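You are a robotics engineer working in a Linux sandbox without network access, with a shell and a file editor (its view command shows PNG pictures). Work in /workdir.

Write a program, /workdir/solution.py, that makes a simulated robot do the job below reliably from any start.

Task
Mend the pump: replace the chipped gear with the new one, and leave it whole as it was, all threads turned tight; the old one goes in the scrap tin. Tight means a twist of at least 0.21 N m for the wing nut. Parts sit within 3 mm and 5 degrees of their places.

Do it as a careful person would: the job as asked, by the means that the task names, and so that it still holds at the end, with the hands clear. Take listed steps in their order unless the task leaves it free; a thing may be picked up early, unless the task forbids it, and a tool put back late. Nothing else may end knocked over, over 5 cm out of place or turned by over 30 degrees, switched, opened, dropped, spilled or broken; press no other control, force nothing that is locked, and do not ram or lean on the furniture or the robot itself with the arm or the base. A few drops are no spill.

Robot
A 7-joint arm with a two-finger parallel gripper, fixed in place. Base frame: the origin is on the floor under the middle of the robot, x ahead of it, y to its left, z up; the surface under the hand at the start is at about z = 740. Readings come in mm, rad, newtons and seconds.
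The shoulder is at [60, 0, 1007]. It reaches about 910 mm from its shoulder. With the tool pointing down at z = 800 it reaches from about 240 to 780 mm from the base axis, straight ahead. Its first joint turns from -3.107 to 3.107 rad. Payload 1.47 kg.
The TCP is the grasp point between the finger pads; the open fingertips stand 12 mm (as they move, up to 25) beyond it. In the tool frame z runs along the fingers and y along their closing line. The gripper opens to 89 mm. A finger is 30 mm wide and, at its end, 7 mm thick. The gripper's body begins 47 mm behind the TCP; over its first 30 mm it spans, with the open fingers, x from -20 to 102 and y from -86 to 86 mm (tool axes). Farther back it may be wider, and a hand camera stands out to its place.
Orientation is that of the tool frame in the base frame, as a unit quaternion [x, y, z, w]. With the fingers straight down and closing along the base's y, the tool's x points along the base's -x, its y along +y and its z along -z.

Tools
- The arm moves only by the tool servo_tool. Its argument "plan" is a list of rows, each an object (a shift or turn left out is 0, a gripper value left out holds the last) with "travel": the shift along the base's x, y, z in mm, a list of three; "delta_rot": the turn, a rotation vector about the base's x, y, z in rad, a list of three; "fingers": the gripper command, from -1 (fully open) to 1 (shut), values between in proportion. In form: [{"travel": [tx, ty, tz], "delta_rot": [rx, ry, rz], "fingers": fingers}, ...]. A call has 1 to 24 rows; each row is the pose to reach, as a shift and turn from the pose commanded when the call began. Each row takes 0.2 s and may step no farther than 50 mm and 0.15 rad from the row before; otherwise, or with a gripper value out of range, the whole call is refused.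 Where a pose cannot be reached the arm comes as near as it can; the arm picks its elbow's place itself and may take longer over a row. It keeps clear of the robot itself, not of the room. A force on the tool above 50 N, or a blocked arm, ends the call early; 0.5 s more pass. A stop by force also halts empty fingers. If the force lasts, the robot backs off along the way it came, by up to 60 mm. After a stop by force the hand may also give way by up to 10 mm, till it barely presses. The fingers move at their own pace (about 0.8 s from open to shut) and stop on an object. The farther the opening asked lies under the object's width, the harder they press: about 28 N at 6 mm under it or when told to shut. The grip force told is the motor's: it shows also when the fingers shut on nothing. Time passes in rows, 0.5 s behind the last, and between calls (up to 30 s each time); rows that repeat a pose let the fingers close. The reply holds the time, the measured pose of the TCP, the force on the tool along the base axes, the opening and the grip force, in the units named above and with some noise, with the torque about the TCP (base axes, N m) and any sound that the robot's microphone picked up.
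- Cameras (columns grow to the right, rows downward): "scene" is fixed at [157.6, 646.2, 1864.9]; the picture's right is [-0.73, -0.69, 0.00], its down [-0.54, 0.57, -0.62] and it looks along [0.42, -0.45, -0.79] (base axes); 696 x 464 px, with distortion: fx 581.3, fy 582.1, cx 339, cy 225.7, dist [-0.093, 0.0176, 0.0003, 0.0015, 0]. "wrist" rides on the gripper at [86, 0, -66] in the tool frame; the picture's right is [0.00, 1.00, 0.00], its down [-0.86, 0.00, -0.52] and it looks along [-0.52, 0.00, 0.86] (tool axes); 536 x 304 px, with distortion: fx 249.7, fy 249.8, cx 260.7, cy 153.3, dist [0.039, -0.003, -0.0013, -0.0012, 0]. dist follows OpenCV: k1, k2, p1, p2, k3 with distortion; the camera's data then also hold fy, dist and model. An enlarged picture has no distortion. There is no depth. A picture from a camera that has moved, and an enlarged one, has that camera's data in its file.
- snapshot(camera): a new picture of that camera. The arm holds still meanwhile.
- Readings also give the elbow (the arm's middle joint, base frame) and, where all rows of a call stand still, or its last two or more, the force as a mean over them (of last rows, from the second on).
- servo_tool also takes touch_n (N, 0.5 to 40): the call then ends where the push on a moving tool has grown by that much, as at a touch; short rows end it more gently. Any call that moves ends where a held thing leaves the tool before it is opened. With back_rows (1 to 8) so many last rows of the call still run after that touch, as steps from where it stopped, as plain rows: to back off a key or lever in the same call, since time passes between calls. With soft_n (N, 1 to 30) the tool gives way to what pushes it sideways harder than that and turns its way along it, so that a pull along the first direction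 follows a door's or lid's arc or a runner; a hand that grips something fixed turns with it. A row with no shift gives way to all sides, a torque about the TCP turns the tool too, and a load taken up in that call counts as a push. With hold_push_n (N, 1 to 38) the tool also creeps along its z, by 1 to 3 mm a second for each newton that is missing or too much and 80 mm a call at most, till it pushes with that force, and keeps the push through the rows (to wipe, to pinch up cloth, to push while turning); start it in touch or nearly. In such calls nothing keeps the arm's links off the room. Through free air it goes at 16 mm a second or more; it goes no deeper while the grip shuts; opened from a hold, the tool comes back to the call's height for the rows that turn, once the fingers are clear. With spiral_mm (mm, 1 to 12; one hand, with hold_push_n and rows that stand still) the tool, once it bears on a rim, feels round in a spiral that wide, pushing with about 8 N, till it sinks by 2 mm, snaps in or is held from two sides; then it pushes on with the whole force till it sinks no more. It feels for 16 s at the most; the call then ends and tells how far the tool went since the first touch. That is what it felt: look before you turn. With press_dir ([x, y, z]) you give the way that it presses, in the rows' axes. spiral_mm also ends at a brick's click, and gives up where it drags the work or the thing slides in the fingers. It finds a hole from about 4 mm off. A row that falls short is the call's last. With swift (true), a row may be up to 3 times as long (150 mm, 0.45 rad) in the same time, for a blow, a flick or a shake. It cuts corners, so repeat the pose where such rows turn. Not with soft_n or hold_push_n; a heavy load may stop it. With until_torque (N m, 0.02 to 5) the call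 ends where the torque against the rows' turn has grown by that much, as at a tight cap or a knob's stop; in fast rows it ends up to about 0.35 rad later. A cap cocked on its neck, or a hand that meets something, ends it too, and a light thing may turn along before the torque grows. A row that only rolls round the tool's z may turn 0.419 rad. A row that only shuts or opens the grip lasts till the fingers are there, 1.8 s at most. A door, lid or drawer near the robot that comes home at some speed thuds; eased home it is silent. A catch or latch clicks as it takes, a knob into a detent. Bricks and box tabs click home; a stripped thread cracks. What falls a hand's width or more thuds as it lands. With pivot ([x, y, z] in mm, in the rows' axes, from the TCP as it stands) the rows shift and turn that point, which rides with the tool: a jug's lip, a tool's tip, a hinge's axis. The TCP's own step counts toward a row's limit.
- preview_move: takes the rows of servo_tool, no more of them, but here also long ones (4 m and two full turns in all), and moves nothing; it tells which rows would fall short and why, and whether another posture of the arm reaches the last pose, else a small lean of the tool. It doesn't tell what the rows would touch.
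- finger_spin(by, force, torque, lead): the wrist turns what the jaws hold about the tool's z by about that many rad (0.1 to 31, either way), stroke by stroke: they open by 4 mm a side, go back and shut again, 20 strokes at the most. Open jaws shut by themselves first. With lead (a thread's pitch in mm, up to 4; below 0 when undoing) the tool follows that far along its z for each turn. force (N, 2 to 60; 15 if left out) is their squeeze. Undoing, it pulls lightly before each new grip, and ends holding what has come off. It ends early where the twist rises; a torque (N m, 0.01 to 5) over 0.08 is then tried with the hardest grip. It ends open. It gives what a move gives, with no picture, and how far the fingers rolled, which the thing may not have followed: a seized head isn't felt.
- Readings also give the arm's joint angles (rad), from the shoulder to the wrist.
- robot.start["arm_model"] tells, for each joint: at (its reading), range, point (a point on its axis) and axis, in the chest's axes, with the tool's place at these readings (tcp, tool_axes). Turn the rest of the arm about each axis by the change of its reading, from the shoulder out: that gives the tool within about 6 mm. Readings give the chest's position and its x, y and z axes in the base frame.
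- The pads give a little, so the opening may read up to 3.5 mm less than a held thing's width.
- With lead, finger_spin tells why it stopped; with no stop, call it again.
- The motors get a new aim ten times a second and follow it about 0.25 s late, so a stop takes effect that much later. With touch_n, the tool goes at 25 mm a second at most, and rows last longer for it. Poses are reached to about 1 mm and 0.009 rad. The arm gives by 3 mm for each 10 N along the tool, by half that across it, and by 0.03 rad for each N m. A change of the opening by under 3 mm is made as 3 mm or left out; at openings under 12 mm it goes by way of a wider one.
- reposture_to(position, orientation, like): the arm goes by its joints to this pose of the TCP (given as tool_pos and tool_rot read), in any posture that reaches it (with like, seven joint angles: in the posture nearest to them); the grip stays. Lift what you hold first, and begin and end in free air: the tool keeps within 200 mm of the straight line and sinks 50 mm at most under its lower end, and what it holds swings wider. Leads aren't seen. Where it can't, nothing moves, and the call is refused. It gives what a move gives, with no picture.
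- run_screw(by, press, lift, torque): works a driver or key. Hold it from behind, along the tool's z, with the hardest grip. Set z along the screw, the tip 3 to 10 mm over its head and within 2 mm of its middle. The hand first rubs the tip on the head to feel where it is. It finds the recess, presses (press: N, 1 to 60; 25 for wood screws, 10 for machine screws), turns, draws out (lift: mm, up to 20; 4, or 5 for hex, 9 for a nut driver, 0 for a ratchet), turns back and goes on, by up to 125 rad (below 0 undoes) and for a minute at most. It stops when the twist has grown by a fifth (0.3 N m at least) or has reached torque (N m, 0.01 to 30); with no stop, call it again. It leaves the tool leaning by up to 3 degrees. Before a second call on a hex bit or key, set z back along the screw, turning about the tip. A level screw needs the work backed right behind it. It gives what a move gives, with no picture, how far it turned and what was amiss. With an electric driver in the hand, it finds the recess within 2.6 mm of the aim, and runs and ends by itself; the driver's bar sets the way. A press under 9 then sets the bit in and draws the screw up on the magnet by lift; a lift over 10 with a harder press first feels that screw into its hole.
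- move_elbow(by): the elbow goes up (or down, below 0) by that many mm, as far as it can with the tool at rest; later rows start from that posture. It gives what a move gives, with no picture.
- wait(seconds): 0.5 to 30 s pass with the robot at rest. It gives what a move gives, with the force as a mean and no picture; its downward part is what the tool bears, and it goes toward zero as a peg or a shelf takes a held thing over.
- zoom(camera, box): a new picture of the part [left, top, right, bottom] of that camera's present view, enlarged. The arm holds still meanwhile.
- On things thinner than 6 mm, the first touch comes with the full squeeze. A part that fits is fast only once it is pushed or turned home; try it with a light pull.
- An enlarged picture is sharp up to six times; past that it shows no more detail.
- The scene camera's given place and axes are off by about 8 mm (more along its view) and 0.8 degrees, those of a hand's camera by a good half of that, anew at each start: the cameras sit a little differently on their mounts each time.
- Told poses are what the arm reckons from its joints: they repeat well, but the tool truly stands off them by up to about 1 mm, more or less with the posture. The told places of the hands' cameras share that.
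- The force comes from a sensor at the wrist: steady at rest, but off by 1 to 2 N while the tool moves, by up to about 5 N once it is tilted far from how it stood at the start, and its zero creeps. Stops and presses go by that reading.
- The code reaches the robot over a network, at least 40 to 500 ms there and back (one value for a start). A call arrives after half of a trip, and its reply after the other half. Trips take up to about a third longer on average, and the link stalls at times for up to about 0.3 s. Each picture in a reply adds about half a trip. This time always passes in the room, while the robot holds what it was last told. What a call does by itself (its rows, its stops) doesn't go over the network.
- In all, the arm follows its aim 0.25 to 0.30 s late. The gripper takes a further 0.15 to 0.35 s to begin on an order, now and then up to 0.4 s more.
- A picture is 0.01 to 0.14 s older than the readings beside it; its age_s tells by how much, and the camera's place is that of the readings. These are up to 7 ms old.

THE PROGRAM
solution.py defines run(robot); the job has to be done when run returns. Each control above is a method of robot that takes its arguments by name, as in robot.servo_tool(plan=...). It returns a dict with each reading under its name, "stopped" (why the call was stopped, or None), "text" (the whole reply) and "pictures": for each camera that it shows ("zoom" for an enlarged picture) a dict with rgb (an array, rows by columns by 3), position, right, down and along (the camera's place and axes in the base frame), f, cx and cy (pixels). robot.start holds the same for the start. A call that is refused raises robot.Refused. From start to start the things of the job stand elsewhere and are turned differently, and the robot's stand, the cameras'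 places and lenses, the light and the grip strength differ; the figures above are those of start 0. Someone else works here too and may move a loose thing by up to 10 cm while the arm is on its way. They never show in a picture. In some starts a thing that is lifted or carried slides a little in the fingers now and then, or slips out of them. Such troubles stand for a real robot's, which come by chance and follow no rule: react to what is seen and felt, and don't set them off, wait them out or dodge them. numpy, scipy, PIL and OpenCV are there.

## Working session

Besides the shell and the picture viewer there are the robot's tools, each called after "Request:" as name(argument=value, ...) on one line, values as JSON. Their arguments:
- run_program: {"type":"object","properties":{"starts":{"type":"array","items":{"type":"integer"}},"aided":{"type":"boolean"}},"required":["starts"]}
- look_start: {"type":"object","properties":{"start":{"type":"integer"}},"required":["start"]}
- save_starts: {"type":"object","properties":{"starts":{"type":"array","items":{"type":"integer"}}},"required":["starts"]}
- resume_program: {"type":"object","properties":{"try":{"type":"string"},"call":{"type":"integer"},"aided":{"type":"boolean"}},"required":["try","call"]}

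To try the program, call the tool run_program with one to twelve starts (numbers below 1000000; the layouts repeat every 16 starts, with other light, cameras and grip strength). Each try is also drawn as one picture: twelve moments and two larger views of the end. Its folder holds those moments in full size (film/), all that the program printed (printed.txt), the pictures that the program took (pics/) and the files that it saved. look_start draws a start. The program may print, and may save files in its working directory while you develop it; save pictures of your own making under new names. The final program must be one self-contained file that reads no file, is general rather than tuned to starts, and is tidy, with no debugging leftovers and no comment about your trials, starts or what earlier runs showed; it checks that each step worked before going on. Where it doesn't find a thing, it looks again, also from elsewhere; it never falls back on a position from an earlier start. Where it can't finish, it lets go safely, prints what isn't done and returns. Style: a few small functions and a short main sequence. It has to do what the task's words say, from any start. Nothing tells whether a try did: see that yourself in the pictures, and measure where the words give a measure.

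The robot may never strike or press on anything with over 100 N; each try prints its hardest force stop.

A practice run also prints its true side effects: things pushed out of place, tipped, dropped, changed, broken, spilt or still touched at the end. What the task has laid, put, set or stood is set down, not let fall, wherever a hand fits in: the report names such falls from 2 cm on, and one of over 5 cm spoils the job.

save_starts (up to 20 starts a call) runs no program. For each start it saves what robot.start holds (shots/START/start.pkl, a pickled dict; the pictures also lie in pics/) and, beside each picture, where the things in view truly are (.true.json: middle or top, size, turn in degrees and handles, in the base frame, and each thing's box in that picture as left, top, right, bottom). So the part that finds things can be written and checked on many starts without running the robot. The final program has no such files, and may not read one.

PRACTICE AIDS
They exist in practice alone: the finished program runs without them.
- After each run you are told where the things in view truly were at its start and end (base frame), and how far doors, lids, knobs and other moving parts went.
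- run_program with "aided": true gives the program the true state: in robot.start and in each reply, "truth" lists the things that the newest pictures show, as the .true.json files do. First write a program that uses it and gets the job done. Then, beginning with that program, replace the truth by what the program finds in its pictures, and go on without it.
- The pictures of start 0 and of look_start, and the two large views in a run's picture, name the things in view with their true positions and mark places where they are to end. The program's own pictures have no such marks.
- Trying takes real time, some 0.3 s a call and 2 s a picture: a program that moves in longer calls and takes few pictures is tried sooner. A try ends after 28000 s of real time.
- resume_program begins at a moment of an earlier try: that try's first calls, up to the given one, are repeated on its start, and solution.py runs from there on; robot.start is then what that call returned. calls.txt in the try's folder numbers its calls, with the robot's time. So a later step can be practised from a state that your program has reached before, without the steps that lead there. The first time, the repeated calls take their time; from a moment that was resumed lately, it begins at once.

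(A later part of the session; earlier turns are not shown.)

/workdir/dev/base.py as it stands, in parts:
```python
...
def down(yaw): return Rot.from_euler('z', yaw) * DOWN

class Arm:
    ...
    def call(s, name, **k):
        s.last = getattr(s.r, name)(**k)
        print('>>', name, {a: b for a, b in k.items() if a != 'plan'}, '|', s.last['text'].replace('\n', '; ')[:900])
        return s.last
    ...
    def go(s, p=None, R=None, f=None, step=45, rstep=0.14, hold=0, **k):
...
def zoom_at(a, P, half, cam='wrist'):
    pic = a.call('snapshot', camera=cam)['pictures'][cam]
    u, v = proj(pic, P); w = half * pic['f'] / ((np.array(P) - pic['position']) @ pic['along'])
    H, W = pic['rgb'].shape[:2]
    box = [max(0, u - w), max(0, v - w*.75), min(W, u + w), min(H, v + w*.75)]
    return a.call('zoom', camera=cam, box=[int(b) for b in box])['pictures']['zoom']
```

```bash
cd /workdir; ls runs/003_start1 runs/003_start1/pics; head -c 3500 runs/003_start1/printed.txt; cat > dev/mont.py <<'EOF'
import sys,cv2,numpy as np,glob
def mont(files,out,cols=3,w=600):
    ims=[]
    for f in files:
        i=cv2.imread(f) if isinstance(f,str) else f
        h=int(w*0.75); s=min(w/i.shape[1],h/i.shape[0])
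        j=np.zeros((h,w,3),np.uint8); k=cv2.resize(i,None,fx=s,fy=s,interpolation=cv2.INTER_CUBIC)[:h,:w]; j[:k.shape[0],:k.shape[1]]=k
        if isinstance(f,str): cv2.putText(j,f.split('/')[-1][:-4],(3,14),0,0.5,(0,255,255),1)
        ims.append(j)
    while len(ims)%cols: ims.append(np.zeros_like(ims[0]))
    cv2.imwrite(out,np.vstack([np.hstack(ims[r:r+cols]) for r in range(0,len(ims),cols)]))
if __name__=='__main__':
    mont(sys.argv[4:],sys.argv[1],int(sys.argv[2]),int(sys.argv[3]))
EOF
python3 dev/mont.py dev/m1.png 3 620 $(ls runs/003_start1/pics/*zoom*.png | head -9); python3 dev/mont.py dev/m2.png 3 620 $(ls runs/003_start1/pics/*zoom*.png | tail -n +10)
```

```text
runs/003_start1:
calls.txt
film
film.png
pics
printed.txt
solution.py

runs/003_start1/pics:
000_scene.json
000_scene.png
000_wrist.json
000_wrist.png
001_zoom.json
001_zoom.png
002_zoom.json
002_zoom.png
003_zoom.json
003_zoom.png
004_zoom.json
004_zoom.png
005_zoom.json
005_zoom.png
006_zoom.json
006_zoom.png
007_zoom.json
007_zoom.png
008_zoom.json
008_zoom.png
009_zoom.json
009_zoom.png
010_zoom.json
010_zoom.png
012_wrist.json
012_wrist.png
014_zoom.json
014_zoom.png
016_wrist.json
016_wrist.png
017_zoom.json
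017_zoom.png
018_wrist.json
018_wrist.png
019_zoom.json
019_zoom.png
020_wrist.json
020_wrist.png
021_zoom.json
021_zoom.png
023_wrist.json
023_wrist.png
024_zoom.json
024_zoom.png
027_wrist.json
027_wrist.png
028_zoom.json
028_zoom.png
030_wrist.json
030_wrist.png
031_zoom.json
031_zoom.png
[{'name': 'new gear', 'centre': [553.0, 67.0, 773.0], 'size': [42.0, 40.0, 44.0], 'yaw': 121.0, 'tilt': 27, 'foot_top_z': [742.0, 804.0]}, {'name': 'pump cover', 'centre': [635.0, 230.0, 804.0], 'size': [126.0, 58.0, 20.0], 'yaw': -90.0, 'tilt': 0, 'foot_top_z': [794.0, 814.0]}, {'name': 'belt pulley', 'centre': [635.0, 248.0, 828.0], 'size': [56.0, 56.0, 28.0], 'yaw': -90.0, 'tilt': 0, 'foot_top_z': [814.0, 842.0]}, {'name': 'wing nut', 'centre': [635.0, 282.0, 813.0], 'size': [30.0, 14.0, 18.0], 'yaw': -90.0, 'tilt': 0, 'foot_top_z': [804.0, 822.0]}, {'name': 'wing nut', 'centre': [635.0, 178.0, 813.0], 'size': [30.0, 14.0, 18.0], 'yaw': -90.0, 'tilt': 0, 'foot_top_z': [804.0, 822.0]}, {'name': 'yellow shaft cap', 'centre': [635.0, 248.0, 851.0], 'size': [22.0, 22.0, 16.0], 'yaw': -90.0, 'tilt': 0, 'foot_top_z': [843.0, 859.0]}, {'name': 'tin', 'top': [740.0, -20.0, 756.0], 'size': [124.0, 94.0], 'yaw': -90.0}]
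>> zoom {'camera': 'scene', 'box': [0, 90, 300, 370]} | 1.58 times; it has an f, cx and cy of its own
{'position': array([ 167.7,  635.6, 1425.7]), 'right': array([-0.719, -0.695,  0.   ]), 'down': array([-0.3975,  0.4113, -0.8203]), 'along': array([ 0.5701, -0.5898, -0.572 ]), 'f': 918.8, 'cx': 602.4, 'cy': 222.8, 'age_s': 0.031, 'rgb': (460, 696, 3)}
>> zoom {'camera': 'scene', 'box': [0, 150, 150, 290]} | 3.17 times; it has an f, cx and cy of its own
{'position': array([ 167.7,  635.6, 1425.7]), 'right': array([-0.719, -0.695,  0.   ]), 'down': array([-0.3975,  0.4113, -0.8203]), 'along': array([ 0.5701, -0.5898, -0.572 ]), 'f': 1844.9, 'cx': 1209.3, 'cy': 248.8, 'age_s': 0.039, 'rgb': (460, 696, 3)}
>> zoom {'camera': 'scene', 'box': [90, 120, 200, 230]} | 4.10 times; it has an f, cx and cy of its own
{'position': array([ 167.7,  635.6, 1425.7]), 'right': array([-0.719, -0.695,  0.   ]), 'down': array([-0.3975,  0.4113, -0.8203]), 'along': array([ 0.5701, -0.5898, -0.572 ]), 'f': 2380.8, 'cx': 1155.9, 'cy': 441.8, 'age_s': 0.023, 'rgb': (460, 696, 3)}
>> zoom {'camera': 'scene', 'box': [160, 100, 270, 200]} | 4.52 times; it has an f, cx and cy of its own
{'position': array([ 167.7,  635.6, 1425.7]), 'right': array([-0.719, -0.695,  0.   ]), 'down': array([-0.3975,  0.4113, -0.8203]), 'along': array([ 0.5701, -0.5898, -0.572 ]), 'f': 2628.5, 'cx': 915.0, 'cy': 575.9, 'age_s': 0.041, 'rgb': (460, 696, 3)}
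>> zoom {'camera': 'scene', 'box': [40, 220, 150, 330]} | 4.07 times; it has an f, cx and cy of its own
{'position': array([ 167.7,  635.6, 1425.7]), 'right': array([-0.719, -0.695,  0.   ]), 'down': array([-0.3975,  0.4113, -0.8203]), 'along': array([ 0.5701, -0.5898, -0.572 ]), 'f': 2364.2, 'cx': 1363.6, 'cy': 23.7, 'age_s': 0.016, 'rgb': (460, 696, 3)}
>> zoom {'camera': 'scene', 'box': [120, 180, 230, 290]} | 4.12 times; it has an f, cx and cy of its own
{'position': array([ 167.7,  635.6, 1425.7]), 'right': array([-0.719, -0.695,  0.   ]), 'down': array([-0.3975,  0.4113, -0.8203]), 'along': array([ 0.5701, -0.5898, -0.572 ]), 'f': 2395.8, 'cx': 1032.1, 'cy': 190.8, 'age_s': 0.033, 'rgb': (460, 696, 3)}
>> zoom {'camera': 'scene', 'box': [190, 170, 300, 280]} | 4.15 times; it has an f, cx and cy of its own
{'position': array([ 167.7,  635.6, 1425.7]), 'right': array([-0.719, -0.695,  0.   ]), 'down': array([-0.3975,  0.4113, -0.8203]), 'along': array([ 0.5701, -0.5898, -0.572 ]), 'f': 2414.7, 'cx': 740.8, 'cy': 232.6, 'age_s': 0.018, 'rgb': (460, 696, 3)}
>> zoom {'camera': 'scene', 'box': [80, 260, 180, 360]} | 4.47 ti
```

View /workdir/dev/m1.png

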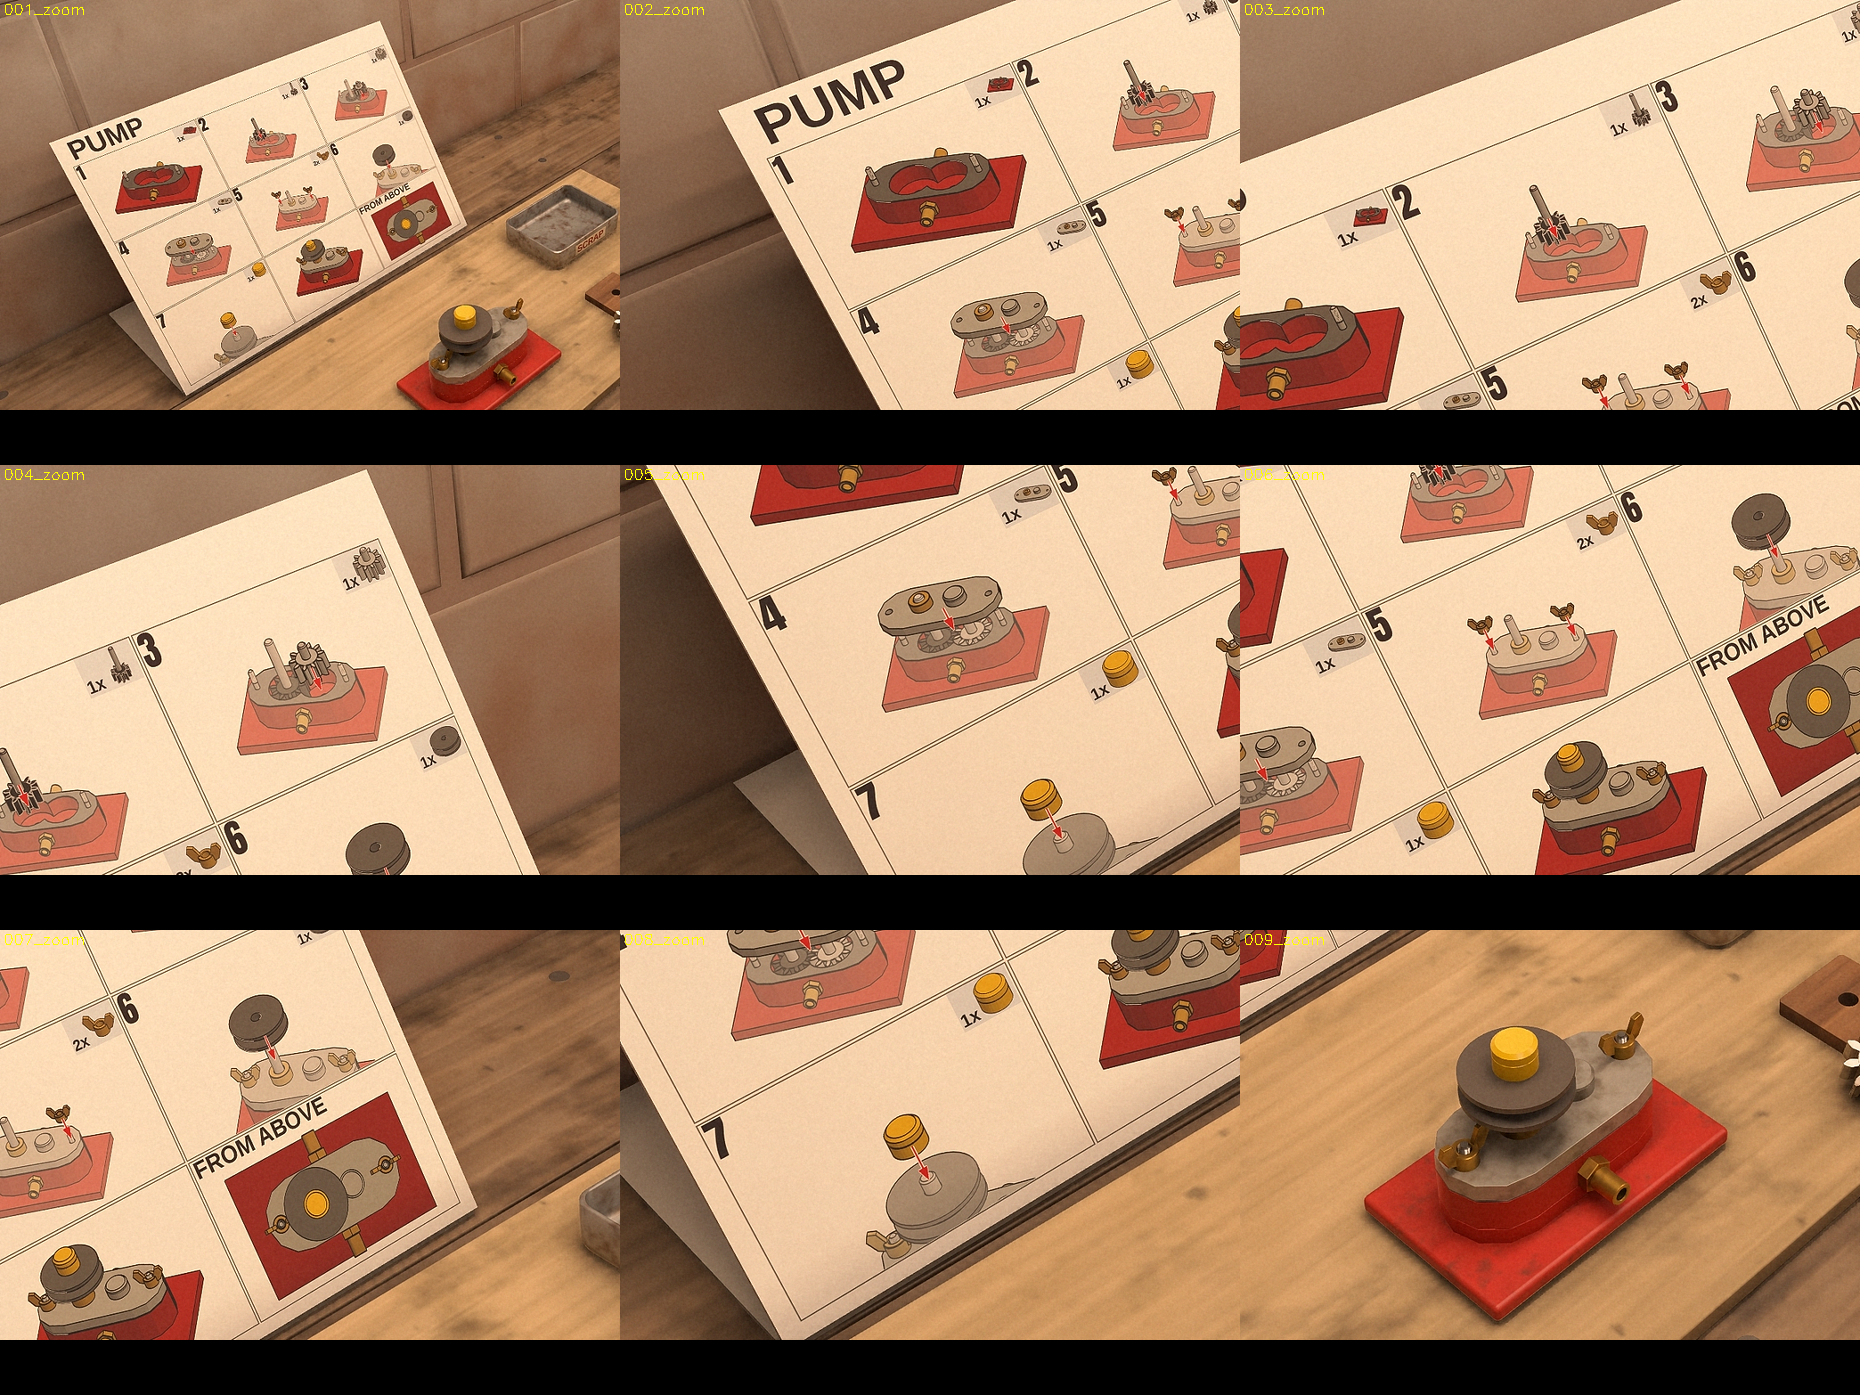

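View /workdir/dev/m2.png

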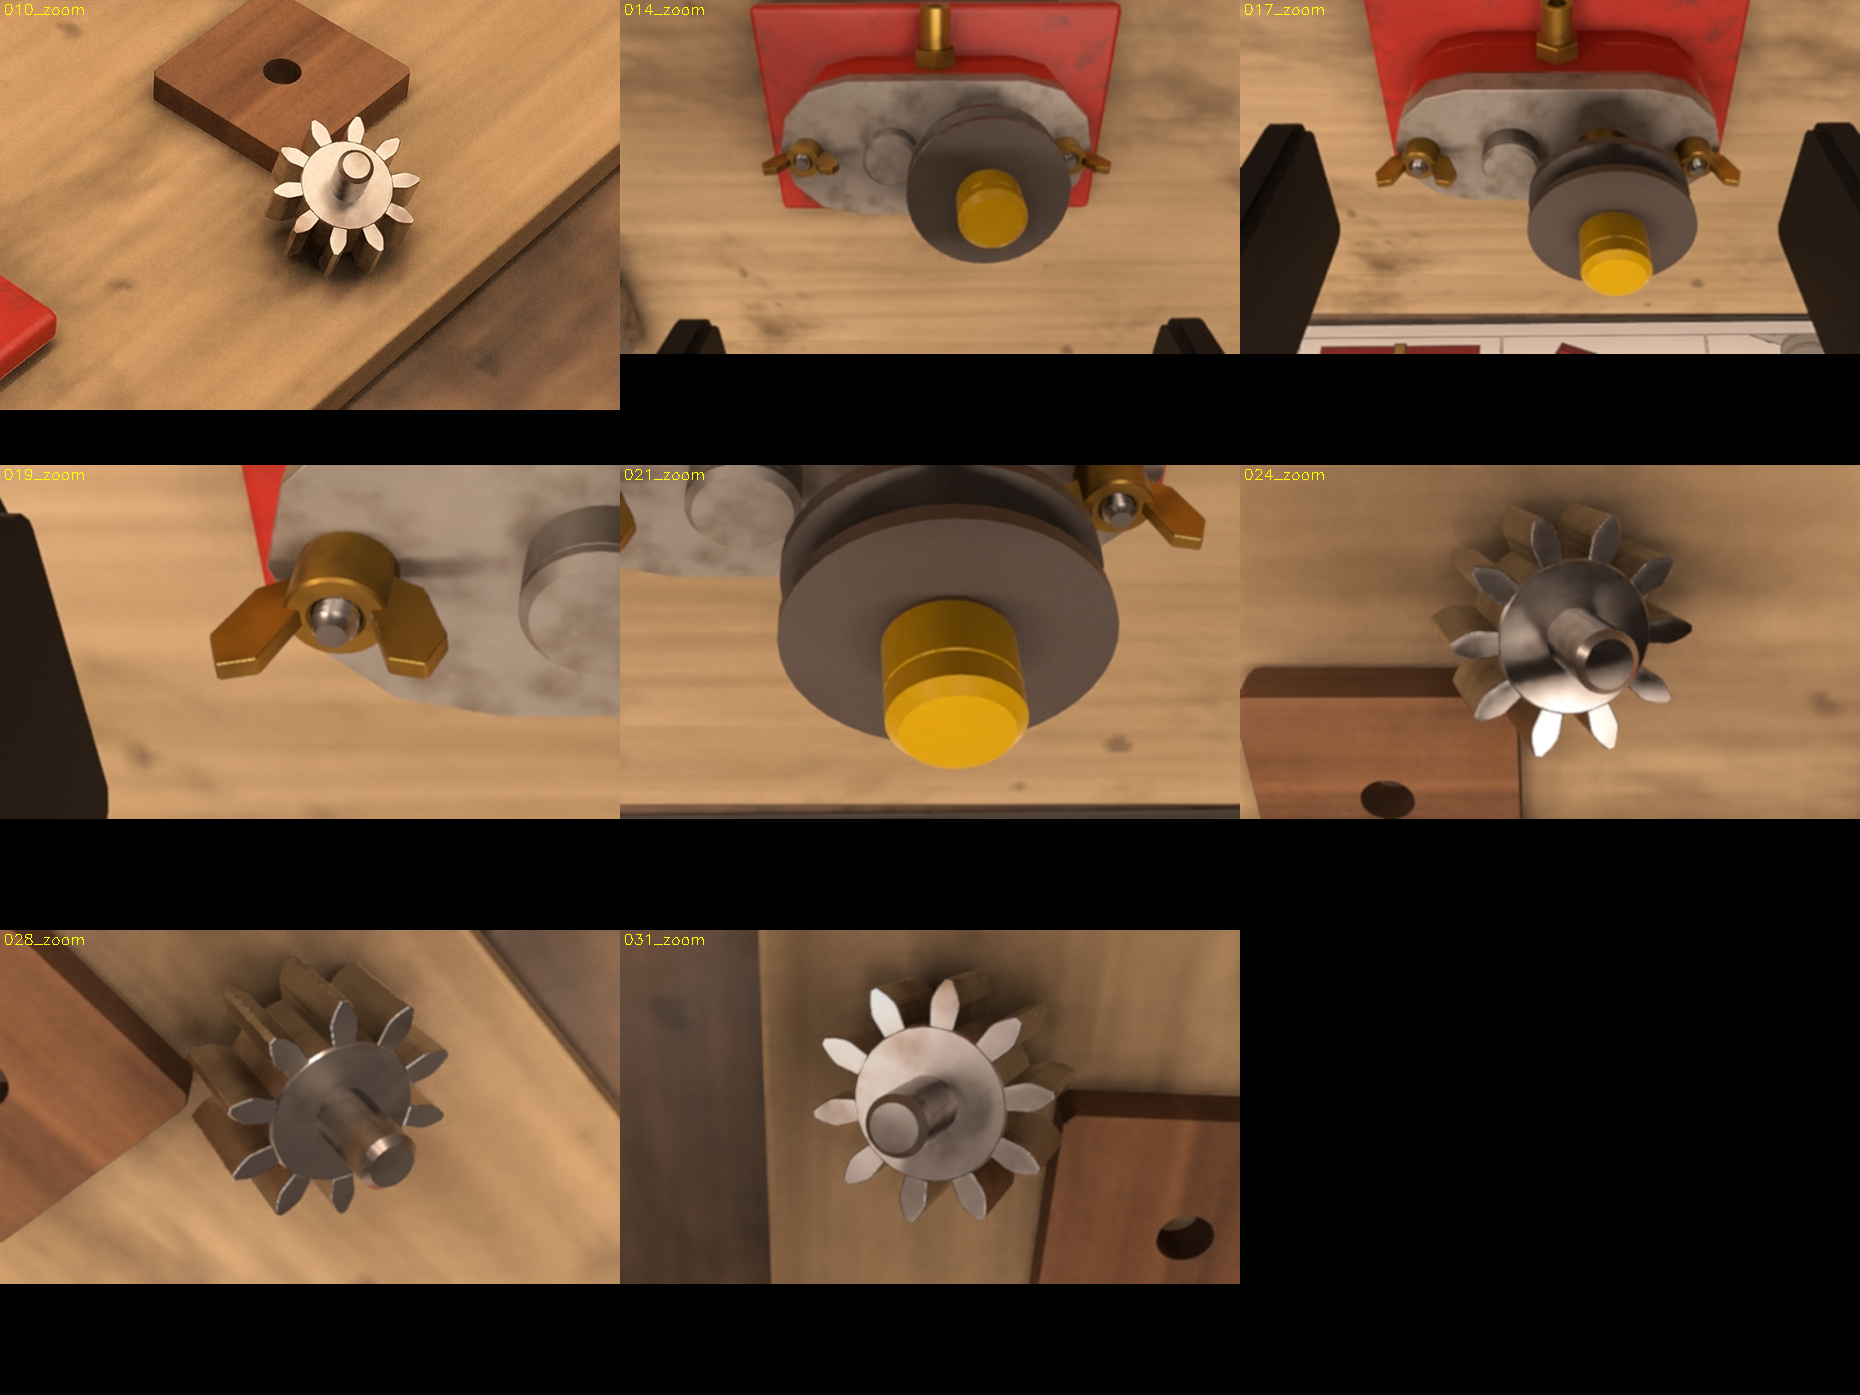

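```bash
cd /workdir; sed -i "s/s.last\['text'\].replace('\\\\n', '; ')\[:900\]/brief(s.last)/" dev/base.py; cat >> dev/base.py <<'EOF'
def brief(r):
    return '; '.join(l for l in r['text'].split('\n') if not l.startswith(('chest', 'elbow', 'joint angles')))
def truth(a, names=None):
    a.call('snapshot', camera='scene')
    for t in a.last.get('truth', []):
        if names is None or any(n in t['name'] for n in names): print('   T', t['name'], t.get('centre'), t.get('size'), t.get('yaw'), t.get('tilt'))
def fcmd(gap): return float(np.clip(1 - 2 * gap / 89, -1, 1))
EOF
cat dev/base.py > solution.py; cat >> solution.py <<'EOF'
def run(robot):
    a = Arm(robot)
    a.go([560,420,900], down(0))
    for gap in (89, 70, 56, 40, 30, 22, 14, 8, 0):
        a.go([560,420,790], f=fcmd(gap), hold=5)
        a.go([560,420,750], touch_n=3, step=2)
        a.call('wait', seconds=0.5)
    a.go([560,420,900], f=fcmd(45))
    a.go([635,248,900])
    a.go([635,248,868], hold=2)
    a.go(f=1, hold=6)
    zoom_at(a, [635,248,850], 40)
    for z in (870,872,874,876,880,886,900):
        a.go([635,248,z], hold=2)
    zoom_at(a, [635,248,860], 50)
    truth(a)
EOF
```

```text
(no output)
```

Request:
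run_program(starts=[1], aided=true)

```text
start 1: the program ran to its end; ended at 75 s after 44 calls; force stops 0; side effects: gp keeper is still touched; picture: runs/004_start1/film.png
truly, at the start (base frame, mm): new gear middle [553.0, 67.0, 773.0], turned 121.0 degrees; pump cover middle [635.0, 230.0, 804.0], turned -90.0 degrees; belt pulley middle [635.0, 248.0, 828.0], turned -90.0 degrees; wing nut middle [635.0, 282.0, 813.0], turned -90.0 degrees; wing nut middle [635.0, 178.0, 813.0], turned -90.0 degrees; yellow shaft cap middle [635.0, 248.0, 851.0], turned -90.0 degrees; tin top [740.0, -20.0, 756.0], turned -90.0 degrees
truly, at the end (base frame, mm): drive gear middle [635.0, 248.0, 809.0], turned -90.0 degrees; new gear middle [553.0, 67.0, 773.0], turned 121.0 degrees; pump cover middle [635.0, 230.0, 804.0], turned -90.0 degrees; belt pulley middle [635.0, 248.0, 828.0], turned -90.0 degrees; wing nut middle [635.0, 282.0, 813.0], turned -90.0 degrees; wing nut middle [635.0, 178.0, 813.0], turned -90.0 degrees; yellow shaft cap middle [635.0, 248.0, 883.0], turned -90.0 degrees; tin top [740.0, -20.0, 756.0], turned -90.0 degrees; pump body middle [635.0, 230.0, 784.0], turned -90.0 degrees; pump parts board middle [675.0, 230.0, 751.0], turned -90.0 degrees; gear pump leaflet middle [948.0, 263.0, 873.0], turned -89.0 degrees; scrap tin middle [740.0, -20.0, 767.0], turned -90.0 degrees
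joints allow a turn about the tool's z of: [6.283, -0.349]
>> servo_tool {} | clock: 69.5; tool_pos: [635.1, 248.0, 875.6]; tool_rot: [-0.001, 1.0, 0.002, 0.001]; ft_force: [-0.2, 0.2, 2.5]; mean force: [-0.25, 0.05, 1.6]; wrist_torque: [-0.02, 0.06, 0.01]; finger_gap: 22.0; finger_force: 27.9; joints allow a turn about the tool's z of: [6.283, -0.349]; heard: pop
>> servo_tool {} | clock: 70.8; tool_pos: [634.9, 247.9, 876.1]; tool_rot: [0.0, 1.0, 0.001, 0.001]; ft_force: [0.3, 0.4, -0.1]; mean force: [0.17, 0.16, 0.11]; wrist_torque: [-0.06, 0.05, 0.01]; finger_gap: 22.0; finger_force: 27.5; joints allow a turn about the tool's z of: [6.283, -0.349]
>> servo_tool {} | clock: 72.1; tool_pos: [634.5, 247.8, 879.8]; tool_rot: [0.0, 1.0, 0.001, 0.001]; ft_force: [0.3, 0.3, -0.2]; mean force: [0.24, 0.22, -0.19]; wrist_torque: [-0.05, 0.04, 0.01]; finger_gap: 22.0; finger_force: 28.2; joints allow a turn about the tool's z of: [6.283, -0.349]
>> servo_tool {} | clock: 73.4; tool_pos: [634.2, 247.8, 886.1]; tool_rot: [0.0, 1.0, 0.001, 0.001]; ft_force: [0.3, 0.3, -0.1]; mean force: [0.19, 0.2, -0.1]; wrist_torque: [-0.05, 0.05, 0.01]; finger_gap: 22.0; finger_force: 27.6; joints allow a turn about the tool's z of: [6.283, -0.349]
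>> servo_tool {} | clock: 74.7; tool_pos: [634.4, 247.6, 900.4]; tool_rot: [0.0, 1.0, 0.001, 0.001]; ft_force: [0.1, 0.4, -0.1]; mean force: [0.17, 0.24, 0.02]; wrist_torque: [-0.06, 0.02, 0.01]; finger_gap: 22.0; finger_force: 28.0; joints allow a turn about the tool's z of: [6.283, -0.349]
>> snapshot {'camera': 'wrist'} | taken
>> zoom {'camera': 'wrist', 'box': [169, 121, 353, 259]} | 2.23 times; it has an f, cx and cy of its own
>> snapshot {'camera': 'scene'} | taken
   T drive gear [635.0, 248.0, 809.0] [42.0, 40.0, 86.0] -90.0 0
   T new gear [553.0, 67.0, 773.0] [42.0, 40.0, 44.0] 121.0 27
   T pump cover [635.0, 230.0, 804.0] [126.0, 58.0, 20.0] -90.0 0
   T belt pulley [635.0, 248.0, 828.0] [56.0, 56.0, 28.0] -90.0 0
   T wing nut [635.0, 282.0, 813.0] [30.0, 14.0, 18.0] -90.0 0
   T wing nut [635.0, 178.0, 813.0] [30.0, 14.0, 18.0] -90.0 0
   T yellow shaft cap [635.0, 248.0, 883.0] [22.0, 22.0, 16.0] -90.0 0
   T tin None [124.0, 94.0] -90.0 None
   T pump body [635.0, 230.0, 784.0] [160.0, 104.0, 64.0] -90.0 0
   T pump parts board [675.0, 230.0, 751.0] [780.0, 310.0, 22.0] -90.0 0
   T gear pump leaflet [948.0, 263.0, 873.0] [420.0, 193.0, 265.0] -89.0 0
   T scrap tin [740.0, -20.0, 767.0] [130.0, 100.0, 30.0] -90.0 0
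```

Request:
save_starts(starts=[16,17,18,19,20,21,22,23,24,25,26,27,28,29,30,31])

```text
shots/16: start.pkl, pics/000_scene.true.json, pics/000_wrist.true.json
shots/17: start.pkl, pics/000_scene.true.json, pics/000_wrist.true.json
shots/18: start.pkl, pics/000_scene.true.json, pics/000_wrist.true.json
shots/19: start.pkl, pics/000_scene.true.json, pics/000_wrist.true.json
shots/20: start.pkl, pics/000_scene.true.json, pics/000_wrist.true.json
shots/21: start.pkl, pics/000_scene.true.json, pics/000_wrist.true.json
shots/22: start.pkl, pics/000_scene.true.json, pics/000_wrist.true.json
shots/23: start.pkl, pics/000_scene.true.json, pics/000_wrist.true.json
shots/24: start.pkl, pics/000_scene.true.json, pics/000_wrist.true.json
shots/25: start.pkl, pics/000_scene.true.json, pics/000_wrist.true.json
shots/26: start.pkl, pics/000_scene.true.json, pics/000_wrist.true.json
shots/27: start.pkl, pics/000_scene.true.json, pics/000_wrist.true.json
shots/28: start.pkl, pics/000_scene.true.json, pics/000_wrist.true.json
shots/29: start.pkl, pics/000_scene.true.json, pics/000_wrist.true.json
shots/30: start.pkl, pics/000_scene.true.json, pics/000_wrist.true.json
shots/31: start.pkl, pics/000_scene.true.json, pics/000_wrist.true.json
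```

```bash
cd /workdir; cut -c1-330 runs/004_start1/printed.txt | sed 's/tool_rot[^;]*;//; s/joints allow[^;]*//; s/wrist_torque[^;]*;//' | head -44; python3 -c "
import json,pickle
for s in range(16,32):
    for q in (s-16,s):
        d=pickle.load(open(f'shots/{q}/start.pkl','rb'))
        seen={}
        for c in ['scene','wrist']:
            for t in json.load(open(f'shots/{q}/pics/000_{c}.true.json'))['things']: seen[t['name']]=t
        print(q,d['tool_pos'],[(seen[n].get('centre',seen[n].get('top')),seen[n]['yaw'],seen[n].get('tilt')) for n in ('new gear','pump cover','tin') if n in seen], d['joint angles'][6])
"
```

```text
>> servo_tool {} | clock: 3.8; tool_pos: [560.2, 419.8, 900.6];  ft_force: [0.6, 0.3, 0.4];  finger_gap: 88.9; finger_force: 0.0; 
>> servo_tool {} | clock: 6.1; tool_pos: [560.3, 419.8, 790.4];  ft_force: [0.2, 0.1, 0.0]; mean force: [0.28, 0.16, -0.21];  finger_gap: 88.9; finger_force: 0.0; 
>> servo_tool {'touch_n': 3} | clock: 9.7; tool_pos: [559.7, 420.3, 764.4];  ft_force: [0.4, 0.0, 0.7];  finger_gap: 88.9; finger_force: 0.3; ; stopped in row 15: the force on the tool changed by as much as was
>> wait {'seconds': 0.5} | clock: 10.8; tool_pos: [559.7, 420.3, 764.4];  ft_force: [0.4, 0.0, 0.6]; mean force: [0.35, 0.02, 0.56];  finger_gap: 88.9; finger_force: 0.2
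>> servo_tool {} | clock: 12.7; tool_pos: [560.5, 419.7, 790.1];  ft_force: [0.2, -0.1, 0.0]; mean force: [0.06, -0.01, 0.12];  finger_gap: 69.9; finger_force: 0.2; 
>> servo_tool {'touch_n': 3} | clock: 15.9; tool_pos: [560.4, 420.3, 771.1];  ft_force: [0.2, -0.1, 0.6];  finger_gap: 69.9; finger_force: 0.3; ; stopped in row 13: the force on the tool changed by as much 
>> wait {'seconds': 0.5} | clock: 17.1; tool_pos: [560.5, 420.3, 771.1];  ft_force: [0.3, 0.1, 0.2]; mean force: [0.16, -0.02, 0.32];  finger_gap: 69.9; finger_force: 0.5
>> servo_tool {} | clock: 19.0; tool_pos: [560.0, 419.2, 789.9];  ft_force: [0.2, 0.1, -0.1]; mean force: [0.21, 0.09, -0.03];  finger_gap: 55.9; finger_force: 0.2; 
>> servo_tool {'touch_n': 3} | clock: 21.6; tool_pos: [559.7, 419.6, 774.0];  ft_force: [0.5, 0.2, 0.4];  finger_gap: 55.9; finger_force: 0.1; ; stopped in row 10: the force on the tool changed by as much
>> wait {'seconds': 0.5} | clock: 22.8; tool_pos: [559.7, 419.6, 774.0];  ft_force: [0.3, 0.0, 0.3]; mean force: [0.37, 0.14, 0.33];  finger_gap: 55.9; finger_force: 0.2
>> servo_tool {} | clock: 24.7; tool_pos: [560.1, 420.0, 789.7];  ft_force: [0.3, 0.1, -0.1]; mean force: [0.21, 0.03, 0.01];  finger_gap: 39.9; finger_force: 0.1; 
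>> servo_tool {'touch_n': 3} | clock: 27.1; tool_pos: [560.2, 419.9, 776.4];  ft_force: [0.2, 0.2, 0.5];  finger_gap: 39.9; finger_force: 0.1; ; stopped in row 9: the force on the tool changed by as much a
>> wait {'seconds': 0.5} | clock: 28.3; tool_pos: [560.3, 419.8, 776.4];  ft_force: [0.3, 0.2, 0.2]; mean force: [0.3, 0.28, 0.17];  finger_gap: 39.9; finger_force: 0.0
>> servo_tool {} | clock: 30.2; tool_pos: [560.1, 419.4, 789.6];  ft_force: [0.3, 0.3, -0.1]; mean force: [0.24, 0.25, -0.05];  finger_gap: 30.0; finger_force: 0.1; 
>> servo_tool {'touch_n': 3} | clock: 32.6; tool_pos: [560.7, 419.8, 777.1];  ft_force: [0.1, 0.1, 0.9];  finger_gap: 30.0; finger_force: 0.1; ; stopped in row 9: the force on the tool changed by as much a
>> wait {'seconds': 0.5} | clock: 33.8; tool_pos: [560.7, 419.8, 777.1];  ft_force: [0.1, 0.1, 0.5]; mean force: [0.17, 0.07, 0.59];  finger_gap: 30.0; finger_force: 0.0
>> servo_tool {} | clock: 35.7; tool_pos: [559.5, 420.4, 789.9];  ft_force: [0.2, 0.2, -0.3]; mean force: [0.15, 0.17, -0.04];  finger_gap: 22.0; finger_force: 0.0; 
>> servo_tool {'touch_n': 3} | clock: 37.9; tool_pos: [559.3, 420.1, 777.6];  ft_force: [0.4, 0.3, 0.4];  finger_gap: 22.0; finger_force: 0.0; ; stopped in row 8: the force on the tool changed by as much 
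>> wait {'seconds': 0.5} | clock: 39.1; tool_pos: [559.2, 420.1, 777.6];  ft_force: [0.3, 0.2, 0.2]; mean force: [0.21, 0.13, 0.33];  finger_gap: 22.0; finger_force: 0.1
>> servo_tool {} | clock: 41.0; tool_pos: [560.3, 419.8, 789.7];  ft_force: [0.0, 0.2, -0.1]; mean force: [0.07, 0.08, -0.06];  finger_gap: 14.1; finger_force: 0.1; 
>> servo_tool {'touch_n': 3} | clock: 43.4; tool_pos: [560.5, 420.0, 777.6];  ft_force: [0.0, -0.1, 0.6];  finger_gap: 14.1; finger_force: 0.1; ; stopped in row 9: the force on the tool changed by as much
>> wait {'seconds': 0.5} | clock: 44.5; tool_pos: [560.6, 420.1, 777.6];  ft_force: [0.3, 0.1, 0.2]; mean force: [0.18, 0.09, 0.3];  finger_gap: 14.1; finger_force: 0.2
>> servo_tool {} | clock: 46.5; tool_pos: [559.8, 419.6, 790.2];  ft_force: [0.3, 0.2, -0.2]; mean force: [0.25, 0.04, -0.17];  finger_gap: 8.0; finger_force: 0.0; 
>> servo_tool {'touch_n': 3} | clock: 48.8; tool_pos: [559.9, 420.5, 777.2];  ft_force: [0.0, 0.0, 0.5];  finger_gap: 8.0; finger_force: 0.0; ; stopped in row 8: the force on the tool changed by as much as
>> wait {'seconds': 0.5} | clock: 50.0; tool_pos: [560.0, 420.5, 777.2];  ft_force: [0.1, 0.2, 0.0]; mean force: [0.12, 0.1, 0.18];  finger_gap: 8.0; finger_force: 0.1
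>> servo_tool {} | clock: 51.9; tool_pos: [559.9, 419.4, 790.1];  ft_force: [0.2, 0.1, -0.2]; mean force: [0.08, 0.07, 0.06];  finger_gap: 0.0; finger_force: 22.6; 
>> servo_tool {'touch_n': 3} | clock: 54.3; tool_pos: [560.3, 419.5, 776.7];  ft_force: [0.2, -0.1, 0.6];  finger_gap: 0.0; finger_force: 21.9; ; stopped in row 9: the force on the tool changed by as m
>> wait {'seconds': 0.5} | clock: 55.5; tool_pos: [560.4, 419.5, 776.7];  ft_force: [0.4, 0.1, 0.2]; mean force: [0.29, -0.03, 0.35];  finger_gap: 0.0; finger_force: 22.4
>> servo_tool {} | clock: 57.6; tool_pos: [559.4, 420.0, 898.3];  ft_force: [0.2, 0.2, -0.1];  finger_gap: 44.5; finger_force: 0.2; 
>> servo_tool {} | clock: 60.1; tool_pos: [634.4, 248.7, 900.1];  ft_force: [0.2, 0.1, 0.0];  finger_gap: 44.5; finger_force: 0.2; 
>> servo_tool {} | clock: 62.4; tool_pos: [634.1, 248.3, 868.2];  ft_force: [0.2, 0.2, -0.1]; mean force: [0.34, 0.18, -0.2];  finger_gap: 44.5; finger_force: 0.1; 
>> servo_tool {} | clock: 65.1; tool_pos: [634.1, 247.9, 868.0];  ft_force: [0.2, 0.0, -0.1]; mean force: [0.28, 0.07, -0.08];  finger_gap: 22.0; finger_force: 27.8; 
>> snapshot {'camera': 'wrist'} | taken
>> zoom {'camera': 'wrist', 'box': [175, 156, 346, 284]} | 2.41 times; it has an f, cx and cy of its own
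>> servo_tool {} | clock: 66.9; tool_pos: [634.0, 247.8, 868.4];  ft_force: [0.0, 0.1, -3.8]; mean force: [0.31, 0.14, -3.13];  finger_gap: 22.0; finger_force: 27.9; 
>> servo_tool {} | clock: 68.2; tool_pos: [634.0, 247.8, 868.4];  ft_force: [0.7, 0.2, -7.8]; mean force: [0.95, 0.32, -7.28];  finger_gap: 22.0; finger_force: 27.7; 
>> servo_tool {} | clock: 69.5; tool_pos: [635.1, 248.0, 875.6];  ft_force: [-0.2, 0.2, 2.5]; mean force: [-0.25, 0.05, 1.6];  finger_gap: 22.0; finger_force: 27.9; ; heard: pop
>> servo_tool {} | clock: 70.8; tool_pos: [634.9, 247.9, 876.1];  ft_force: [0.3, 0.4, -0.1]; mean force: [0.17, 0.16, 0.11];  finger_gap: 22.0; finger_force: 27.5; 
>> servo_tool {} | clock: 72.1; tool_pos: [634.5, 247.8, 879.8];  ft_force: [0.3, 0.3, -0.2]; mean force: [0.24, 0.22, -0.19];  finger_gap: 22.0; finger_force: 28.2; 
>> servo_tool {} | clock: 73.4; tool_pos: [634.2, 247.8, 886.1];  ft_force: [0.3, 0.3, -0.1]; mean force: [0.19, 0.2, -0.1];  finger_gap: 22.0; finger_force: 27.6; 
>> servo_tool {} | clock: 74.7; tool_pos: [634.4, 247.6, 900.4];  ft_force: [0.1, 0.4, -0.1]; mean force: [0.17, 0.24, 0.02];  finger_gap: 22.0; finger_force: 28.0; 
>> snapshot {'camera': 'wrist'} | taken
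>> zoom {'camera': 'wrist', 'box': [169, 121, 353, 259]} | 2.23 times; it has an f, cx and cy of its own
>> snapshot {'camera': 'scene'} | taken
0 [444.0, 13.2, 1015.7] [([545.0, -81.0, 774.0], -129.0, 0), ([585.0, 180.0, 804.0], -90.0, 0), ([690.0, -70.0, 756.0], -90.0, None)] -2.506
16 [415.7, 203.4, 1042.4] [([545.0, -81.0, 774.0], -129.0, 0), ([585.0, 180.0, 804.0], -90.0, 0), ([690.0, -70.0, 756.0], -90.0, None)] -2.492
1 [391.3, -9.9, 1118.8] [([553.0, 67.0, 773.0], 121.0, 27), ([635.0, 230.0, 804.0], -90.0, 0), ([740.0, -20.0, 756.0], -90.0, None)] -2.466
17 [225.9, 370.9, 1023.9] [([553.0, 68.0, 773.0], 121.0, 27), ([635.0, 230.0, 804.0], -90.0, 0), ([740.0, -20.0, 756.0], -90.0, None)] -1.997
2 [388.5, -51.5, 1052.8] [([559.0, 151.0, 774.0], 44.0, 0), ([585.0, 280.0, 804.0], -90.0, 0), ([645.0, 37.0, 756.0], 86.0, None)] -2.651
18 [390.9, -26.4, 1096.6] [([559.0, 151.0, 774.0], 44.0, 0), ([585.0, 280.0, 804.0], -90.0, 0), ([645.0, 37.0, 756.0], 86.0, None)] -2.597
3 [437.3, -264.9, 1120.3] [([493.0, -83.0, 774.0], -66.0, 0), ([585.0, 180.0, 804.0], -90.0, 0), ([690.0, -70.0, 756.0], -90.0, None)] 2.527
19 [450.8, 104.8, 1026.7] [([493.0, -83.0, 774.0], -66.0, 0), ([585.0, 180.0, 804.0], -90.0, 0), ([690.0, -70.0, 756.0], -90.0, None)] -2.709
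4 [281.0, 380.7, 1072.2] [([517.0, -2.0, 774.0], -36.0, 0), ([585.0, 280.0, 804.0], -90.0, 0), ([690.0, 30.0, 756.0], -90.0, None)] -2.098
20 [452.9, 95.0, 1052.5] [([517.0, -2.0, 774.0], -36.0, 0), ([585.0, 280.0, 804.0], -90.0, 0), ([690.0, 30.0, 756.0], -90.0, None)] -2.737
5 [390.7, -29.6, 1072.7] [([535.0, -93.0, 774.0], -109.0, 0), ([585.0, 180.0, 804.0], -90.0, 0), ([690.0, -70.0, 756.0], -90.0, None)] -2.623
21 [385.7, -69.5, 1100.6] [([535.0, -93.0, 774.0], -109.0, 0), ([585.0, 180.0, 804.0], -90.0, 0), ([690.0, -70.0, 756.0], -90.0, None)] 2.791
6 [415.8, -203.3, 1024.6] [([584.0, -37.0, 774.0], 54.0, 0), ([685.0, 230.0, 804.0], -90.0, 0), ([790.0, -20.0, 756.0], -90.0, None)] 2.592
22 [413.2, 90.8, 1025.6] [([584.0, -37.0, 774.0], 54.0, 0), ([685.0, 230.0, 804.0], -90.0, 0), ([790.0, -20.0, 756.0], -90.0, None)] -2.438
7 [424.5, -148.8, 1026.7] [([547.0, 6.0, 761.0], 9.0, 27), ([685.0, 230.0, 804.0], -90.0, 0), ([790.0, -20.0, 756.0], -90.0, None)] 2.676
23 [425.3, -182.8, 1122.4] [([547.0, 6.0, 761.0], 9.0, 27), ([685.0, 230.0, 804.0], -90.0, 0), ([790.0, -20.0, 756.0], -90.0, None)] 2.62
8 [400.2, 231.7, 1054.0] [([539.0, 5.0, 774.0], 38.0, 0), ([635.0, 280.0, 804.0], -90.0, 0), ([740.0, 30.0, 756.0], -90.0, None)] -2.498
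24 [230.0, 391.3, 1110.6] [([539.0, 5.0, 774.0], 38.0, 0), ([635.0, 280.0, 804.0], -90.0, 0), ([740.0, 30.0, 756.0], -90.0, None)] -1.988
9 [438.1, -290.8, 1089.3] [([511.0, -129.0, 774.0], -90.0, 0), ([585.0, 130.0, 804.0], -90.0, 0), ([690.0, -120.0, 756.0], -90.0, None)] 2.487
25 [357.7, 173.7, 1119.4] [([511.0, -129.0, 774.0], -90.0, 0), ([585.0, 130.0, 804.0], -90.0, 0), ([690.0, -120.0, 756.0], -90.0, None)] -2.417
10 [399.6, -211.2, 1117.6] [([550.0, -71.0, 774.0], -21.0, 0), ([585.0, 180.0, 804.0], -90.0, 0), ([690.0, -70.0, 756.0], -90.0, None)] 2.56
26 [376.3, 268.9, 1076.4] [([550.0, -71.0, 774.0], -21.0, 0), ([585.0, 180.0, 804.0], -90.0, 0), ([690.0, -70.0, 756.0], -90.0, None)] -2.428
11 [340.2, 162.9, 1087.7] [([516.0, 150.0, 774.0], -112.0, 0), ([585.0, 280.0, 804.0], -90.0, 0), ([575.0, -1.0, 756.0], -1.0, None)] -2.37
27 [201.5, 427.8, 1022.5] [([516.0, 150.0, 774.0], -112.0, 0), ([585.0, 280.0, 804.0], -90.0, 0), ([575.0, -1.0, 756.0], -1.0, None)] -1.894
12 [387.5, 329.3, 1102.4] [([590.0, 76.0, 774.0], -158.0, 0), ([635.0, 330.0, 804.0], -90.0, 0), ([740.0, 80.0, 756.0], -90.0, None)] -2.353
28 [444.2, -94.1, 1052.8] [([590.0, 76.0, 774.0], -158.0, 0), ([635.0, 330.0, 804.0], -90.0, 0), ([740.0, 80.0, 756.0], -90.0, None)] 2.826
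13 [376.6, -108.9, 1071.5] [([658.0, -43.0, 774.0], -100.0, 0), ([735.0, 130.0, 804.0], -90.0, 0), ([840.0, -120.0, 756.0], -90.0, None)] 2.286
29 [378.4, 376.4, 1069.0] [([658.0, -43.0, 774.0], -100.0, 0), ([735.0, 130.0, 804.0], -90.0, 0), ([840.0, -120.0, 756.0], -90.0, None)] -2.272
14 [397.3, 227.5, 1051.0] [([452.0, -38.0, 761.0], 100.0, 27), ([585.0, 130.0, 804.0], -90.0, 0), ([690.0, -120.0, 756.0], -90.0, None)] -2.492
30 [472.2, 249.7, 1119.4] [([452.0, -38.0, 761.0], 100.0, 27), ([585.0, 130.0, 804.0], -90.0, 0), ([690.0, -120.0, 756.0], -90.0, None)] -2.595
15 [169.4, 384.8, 1022.0] [([531.0, 35.0, 773.0], -4.0, 27), ([585.0, 280.0, 804.0], -90.0, 0), ([690.0, 30.0, 756.0], -90.0, None)] -1.847
31 [455.5, -10.2, 1049.3] [([531.0, 35.0, 773.0], -4.0, 27), ([585.0, 280.0, 804.0], -90.0, 0), ([690.0, 30.0, 756.0], -90.0, None)] -2.597
```

```bash
cd /workdir; cat >> dev/base.py <<'EOF'
def tip(gap): return float(np.interp(gap, [0,8,14,22,30,40,56,70,89], [24.6,25.1,25.5,25.5,25.1,24.3,21.9,19,12.3]))
def exact(a, p, R=None, n=2):
    p = np.array(p, float); a.go(p, R, hold=1)
    for _ in range(n):
        e = p - a.last['tool_pos']
        if np.abs(e).max() < 0.25: break
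        a.go(a.p + e, hold=1)
EOF
sed -i "s/if not l.startswith(('chest', 'elbow', 'joint angles')))/if not l.startswith(('chest', 'elbow', 'joint angles', 'tool_rot', 'joints allow'))) + ' j7 %.2f' % r['joint angles'][6] * 1 if 'joint angles' in r and 'clock' in r['text'] else r['text']/" dev/base.py
cat dev/base.py > solution.py; cat >> solution.py <<'EOF'
def run(robot):
    a = Arm(robot)
    Y = -np.pi/2
    a.go([635,248,920], down(Y), f=fcmd(40))
    exact(a, [635,248,870]); a.go(f=1, hold=4)
    a.go([635,248,910], step=5)
    a.go([560,400,910]); a.go([560,400,790]); a.go([560,400,770], touch_n=3, step=2); a.go(f=fcmd(36), hold=3); a.go([560,400,920])
    a.go([635,248,920], down(0), f=fcmd(76)); zoom_at(a, [635,248,842], 40)
    a.go([635,248,920], down(Y))
    exact(a, [635,248,848]); a.go(f=1, hold=4)
    a.go([635,248,900], step=3)
    zoom_at(a, [635,248,880], 50); zoom_at(a, [635,248,860], 80, 'scene')
    a.go([635,400,900]); a.go([635,400,800]); a.go([635,400,770], touch_n=3, step=2); a.go(f=fcmd(76), hold=3); a.go([635,400,860])
    zoom_at(a, [635,400,770], 50); zoom_at(a, [635,400,770], 50, 'scene')
    a.go([635,400,920]); a.go([635,230,900], down(0)); zoom_at(a, [635,248,830], 40)
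    a.go([600,230,880], down(0)); zoom_at(a, [635,248,830], 40)
    truth(a)
    a.go([635,178,900], down(Y), f=fcmd(26))
    exact(a, [635,178,832])
    zoom_at(a, [635,178,850], 70, 'scene')
    a.go(f=1, hold=4)
    zoom_at(a, [635,178,815], 30)
    a.call('finger_spin', by=-6.3, lead=-1.0, force=30)
    zoom_at(a, [635,178,815], 30)
    truth(a, ['nut'])
    a.call('finger_spin', by=-6.3, lead=-1.0, force=30)
    zoom_at(a, [635,178,815], 30)
    truth(a, ['nut'])
EOF
```

```text
(no output)
```

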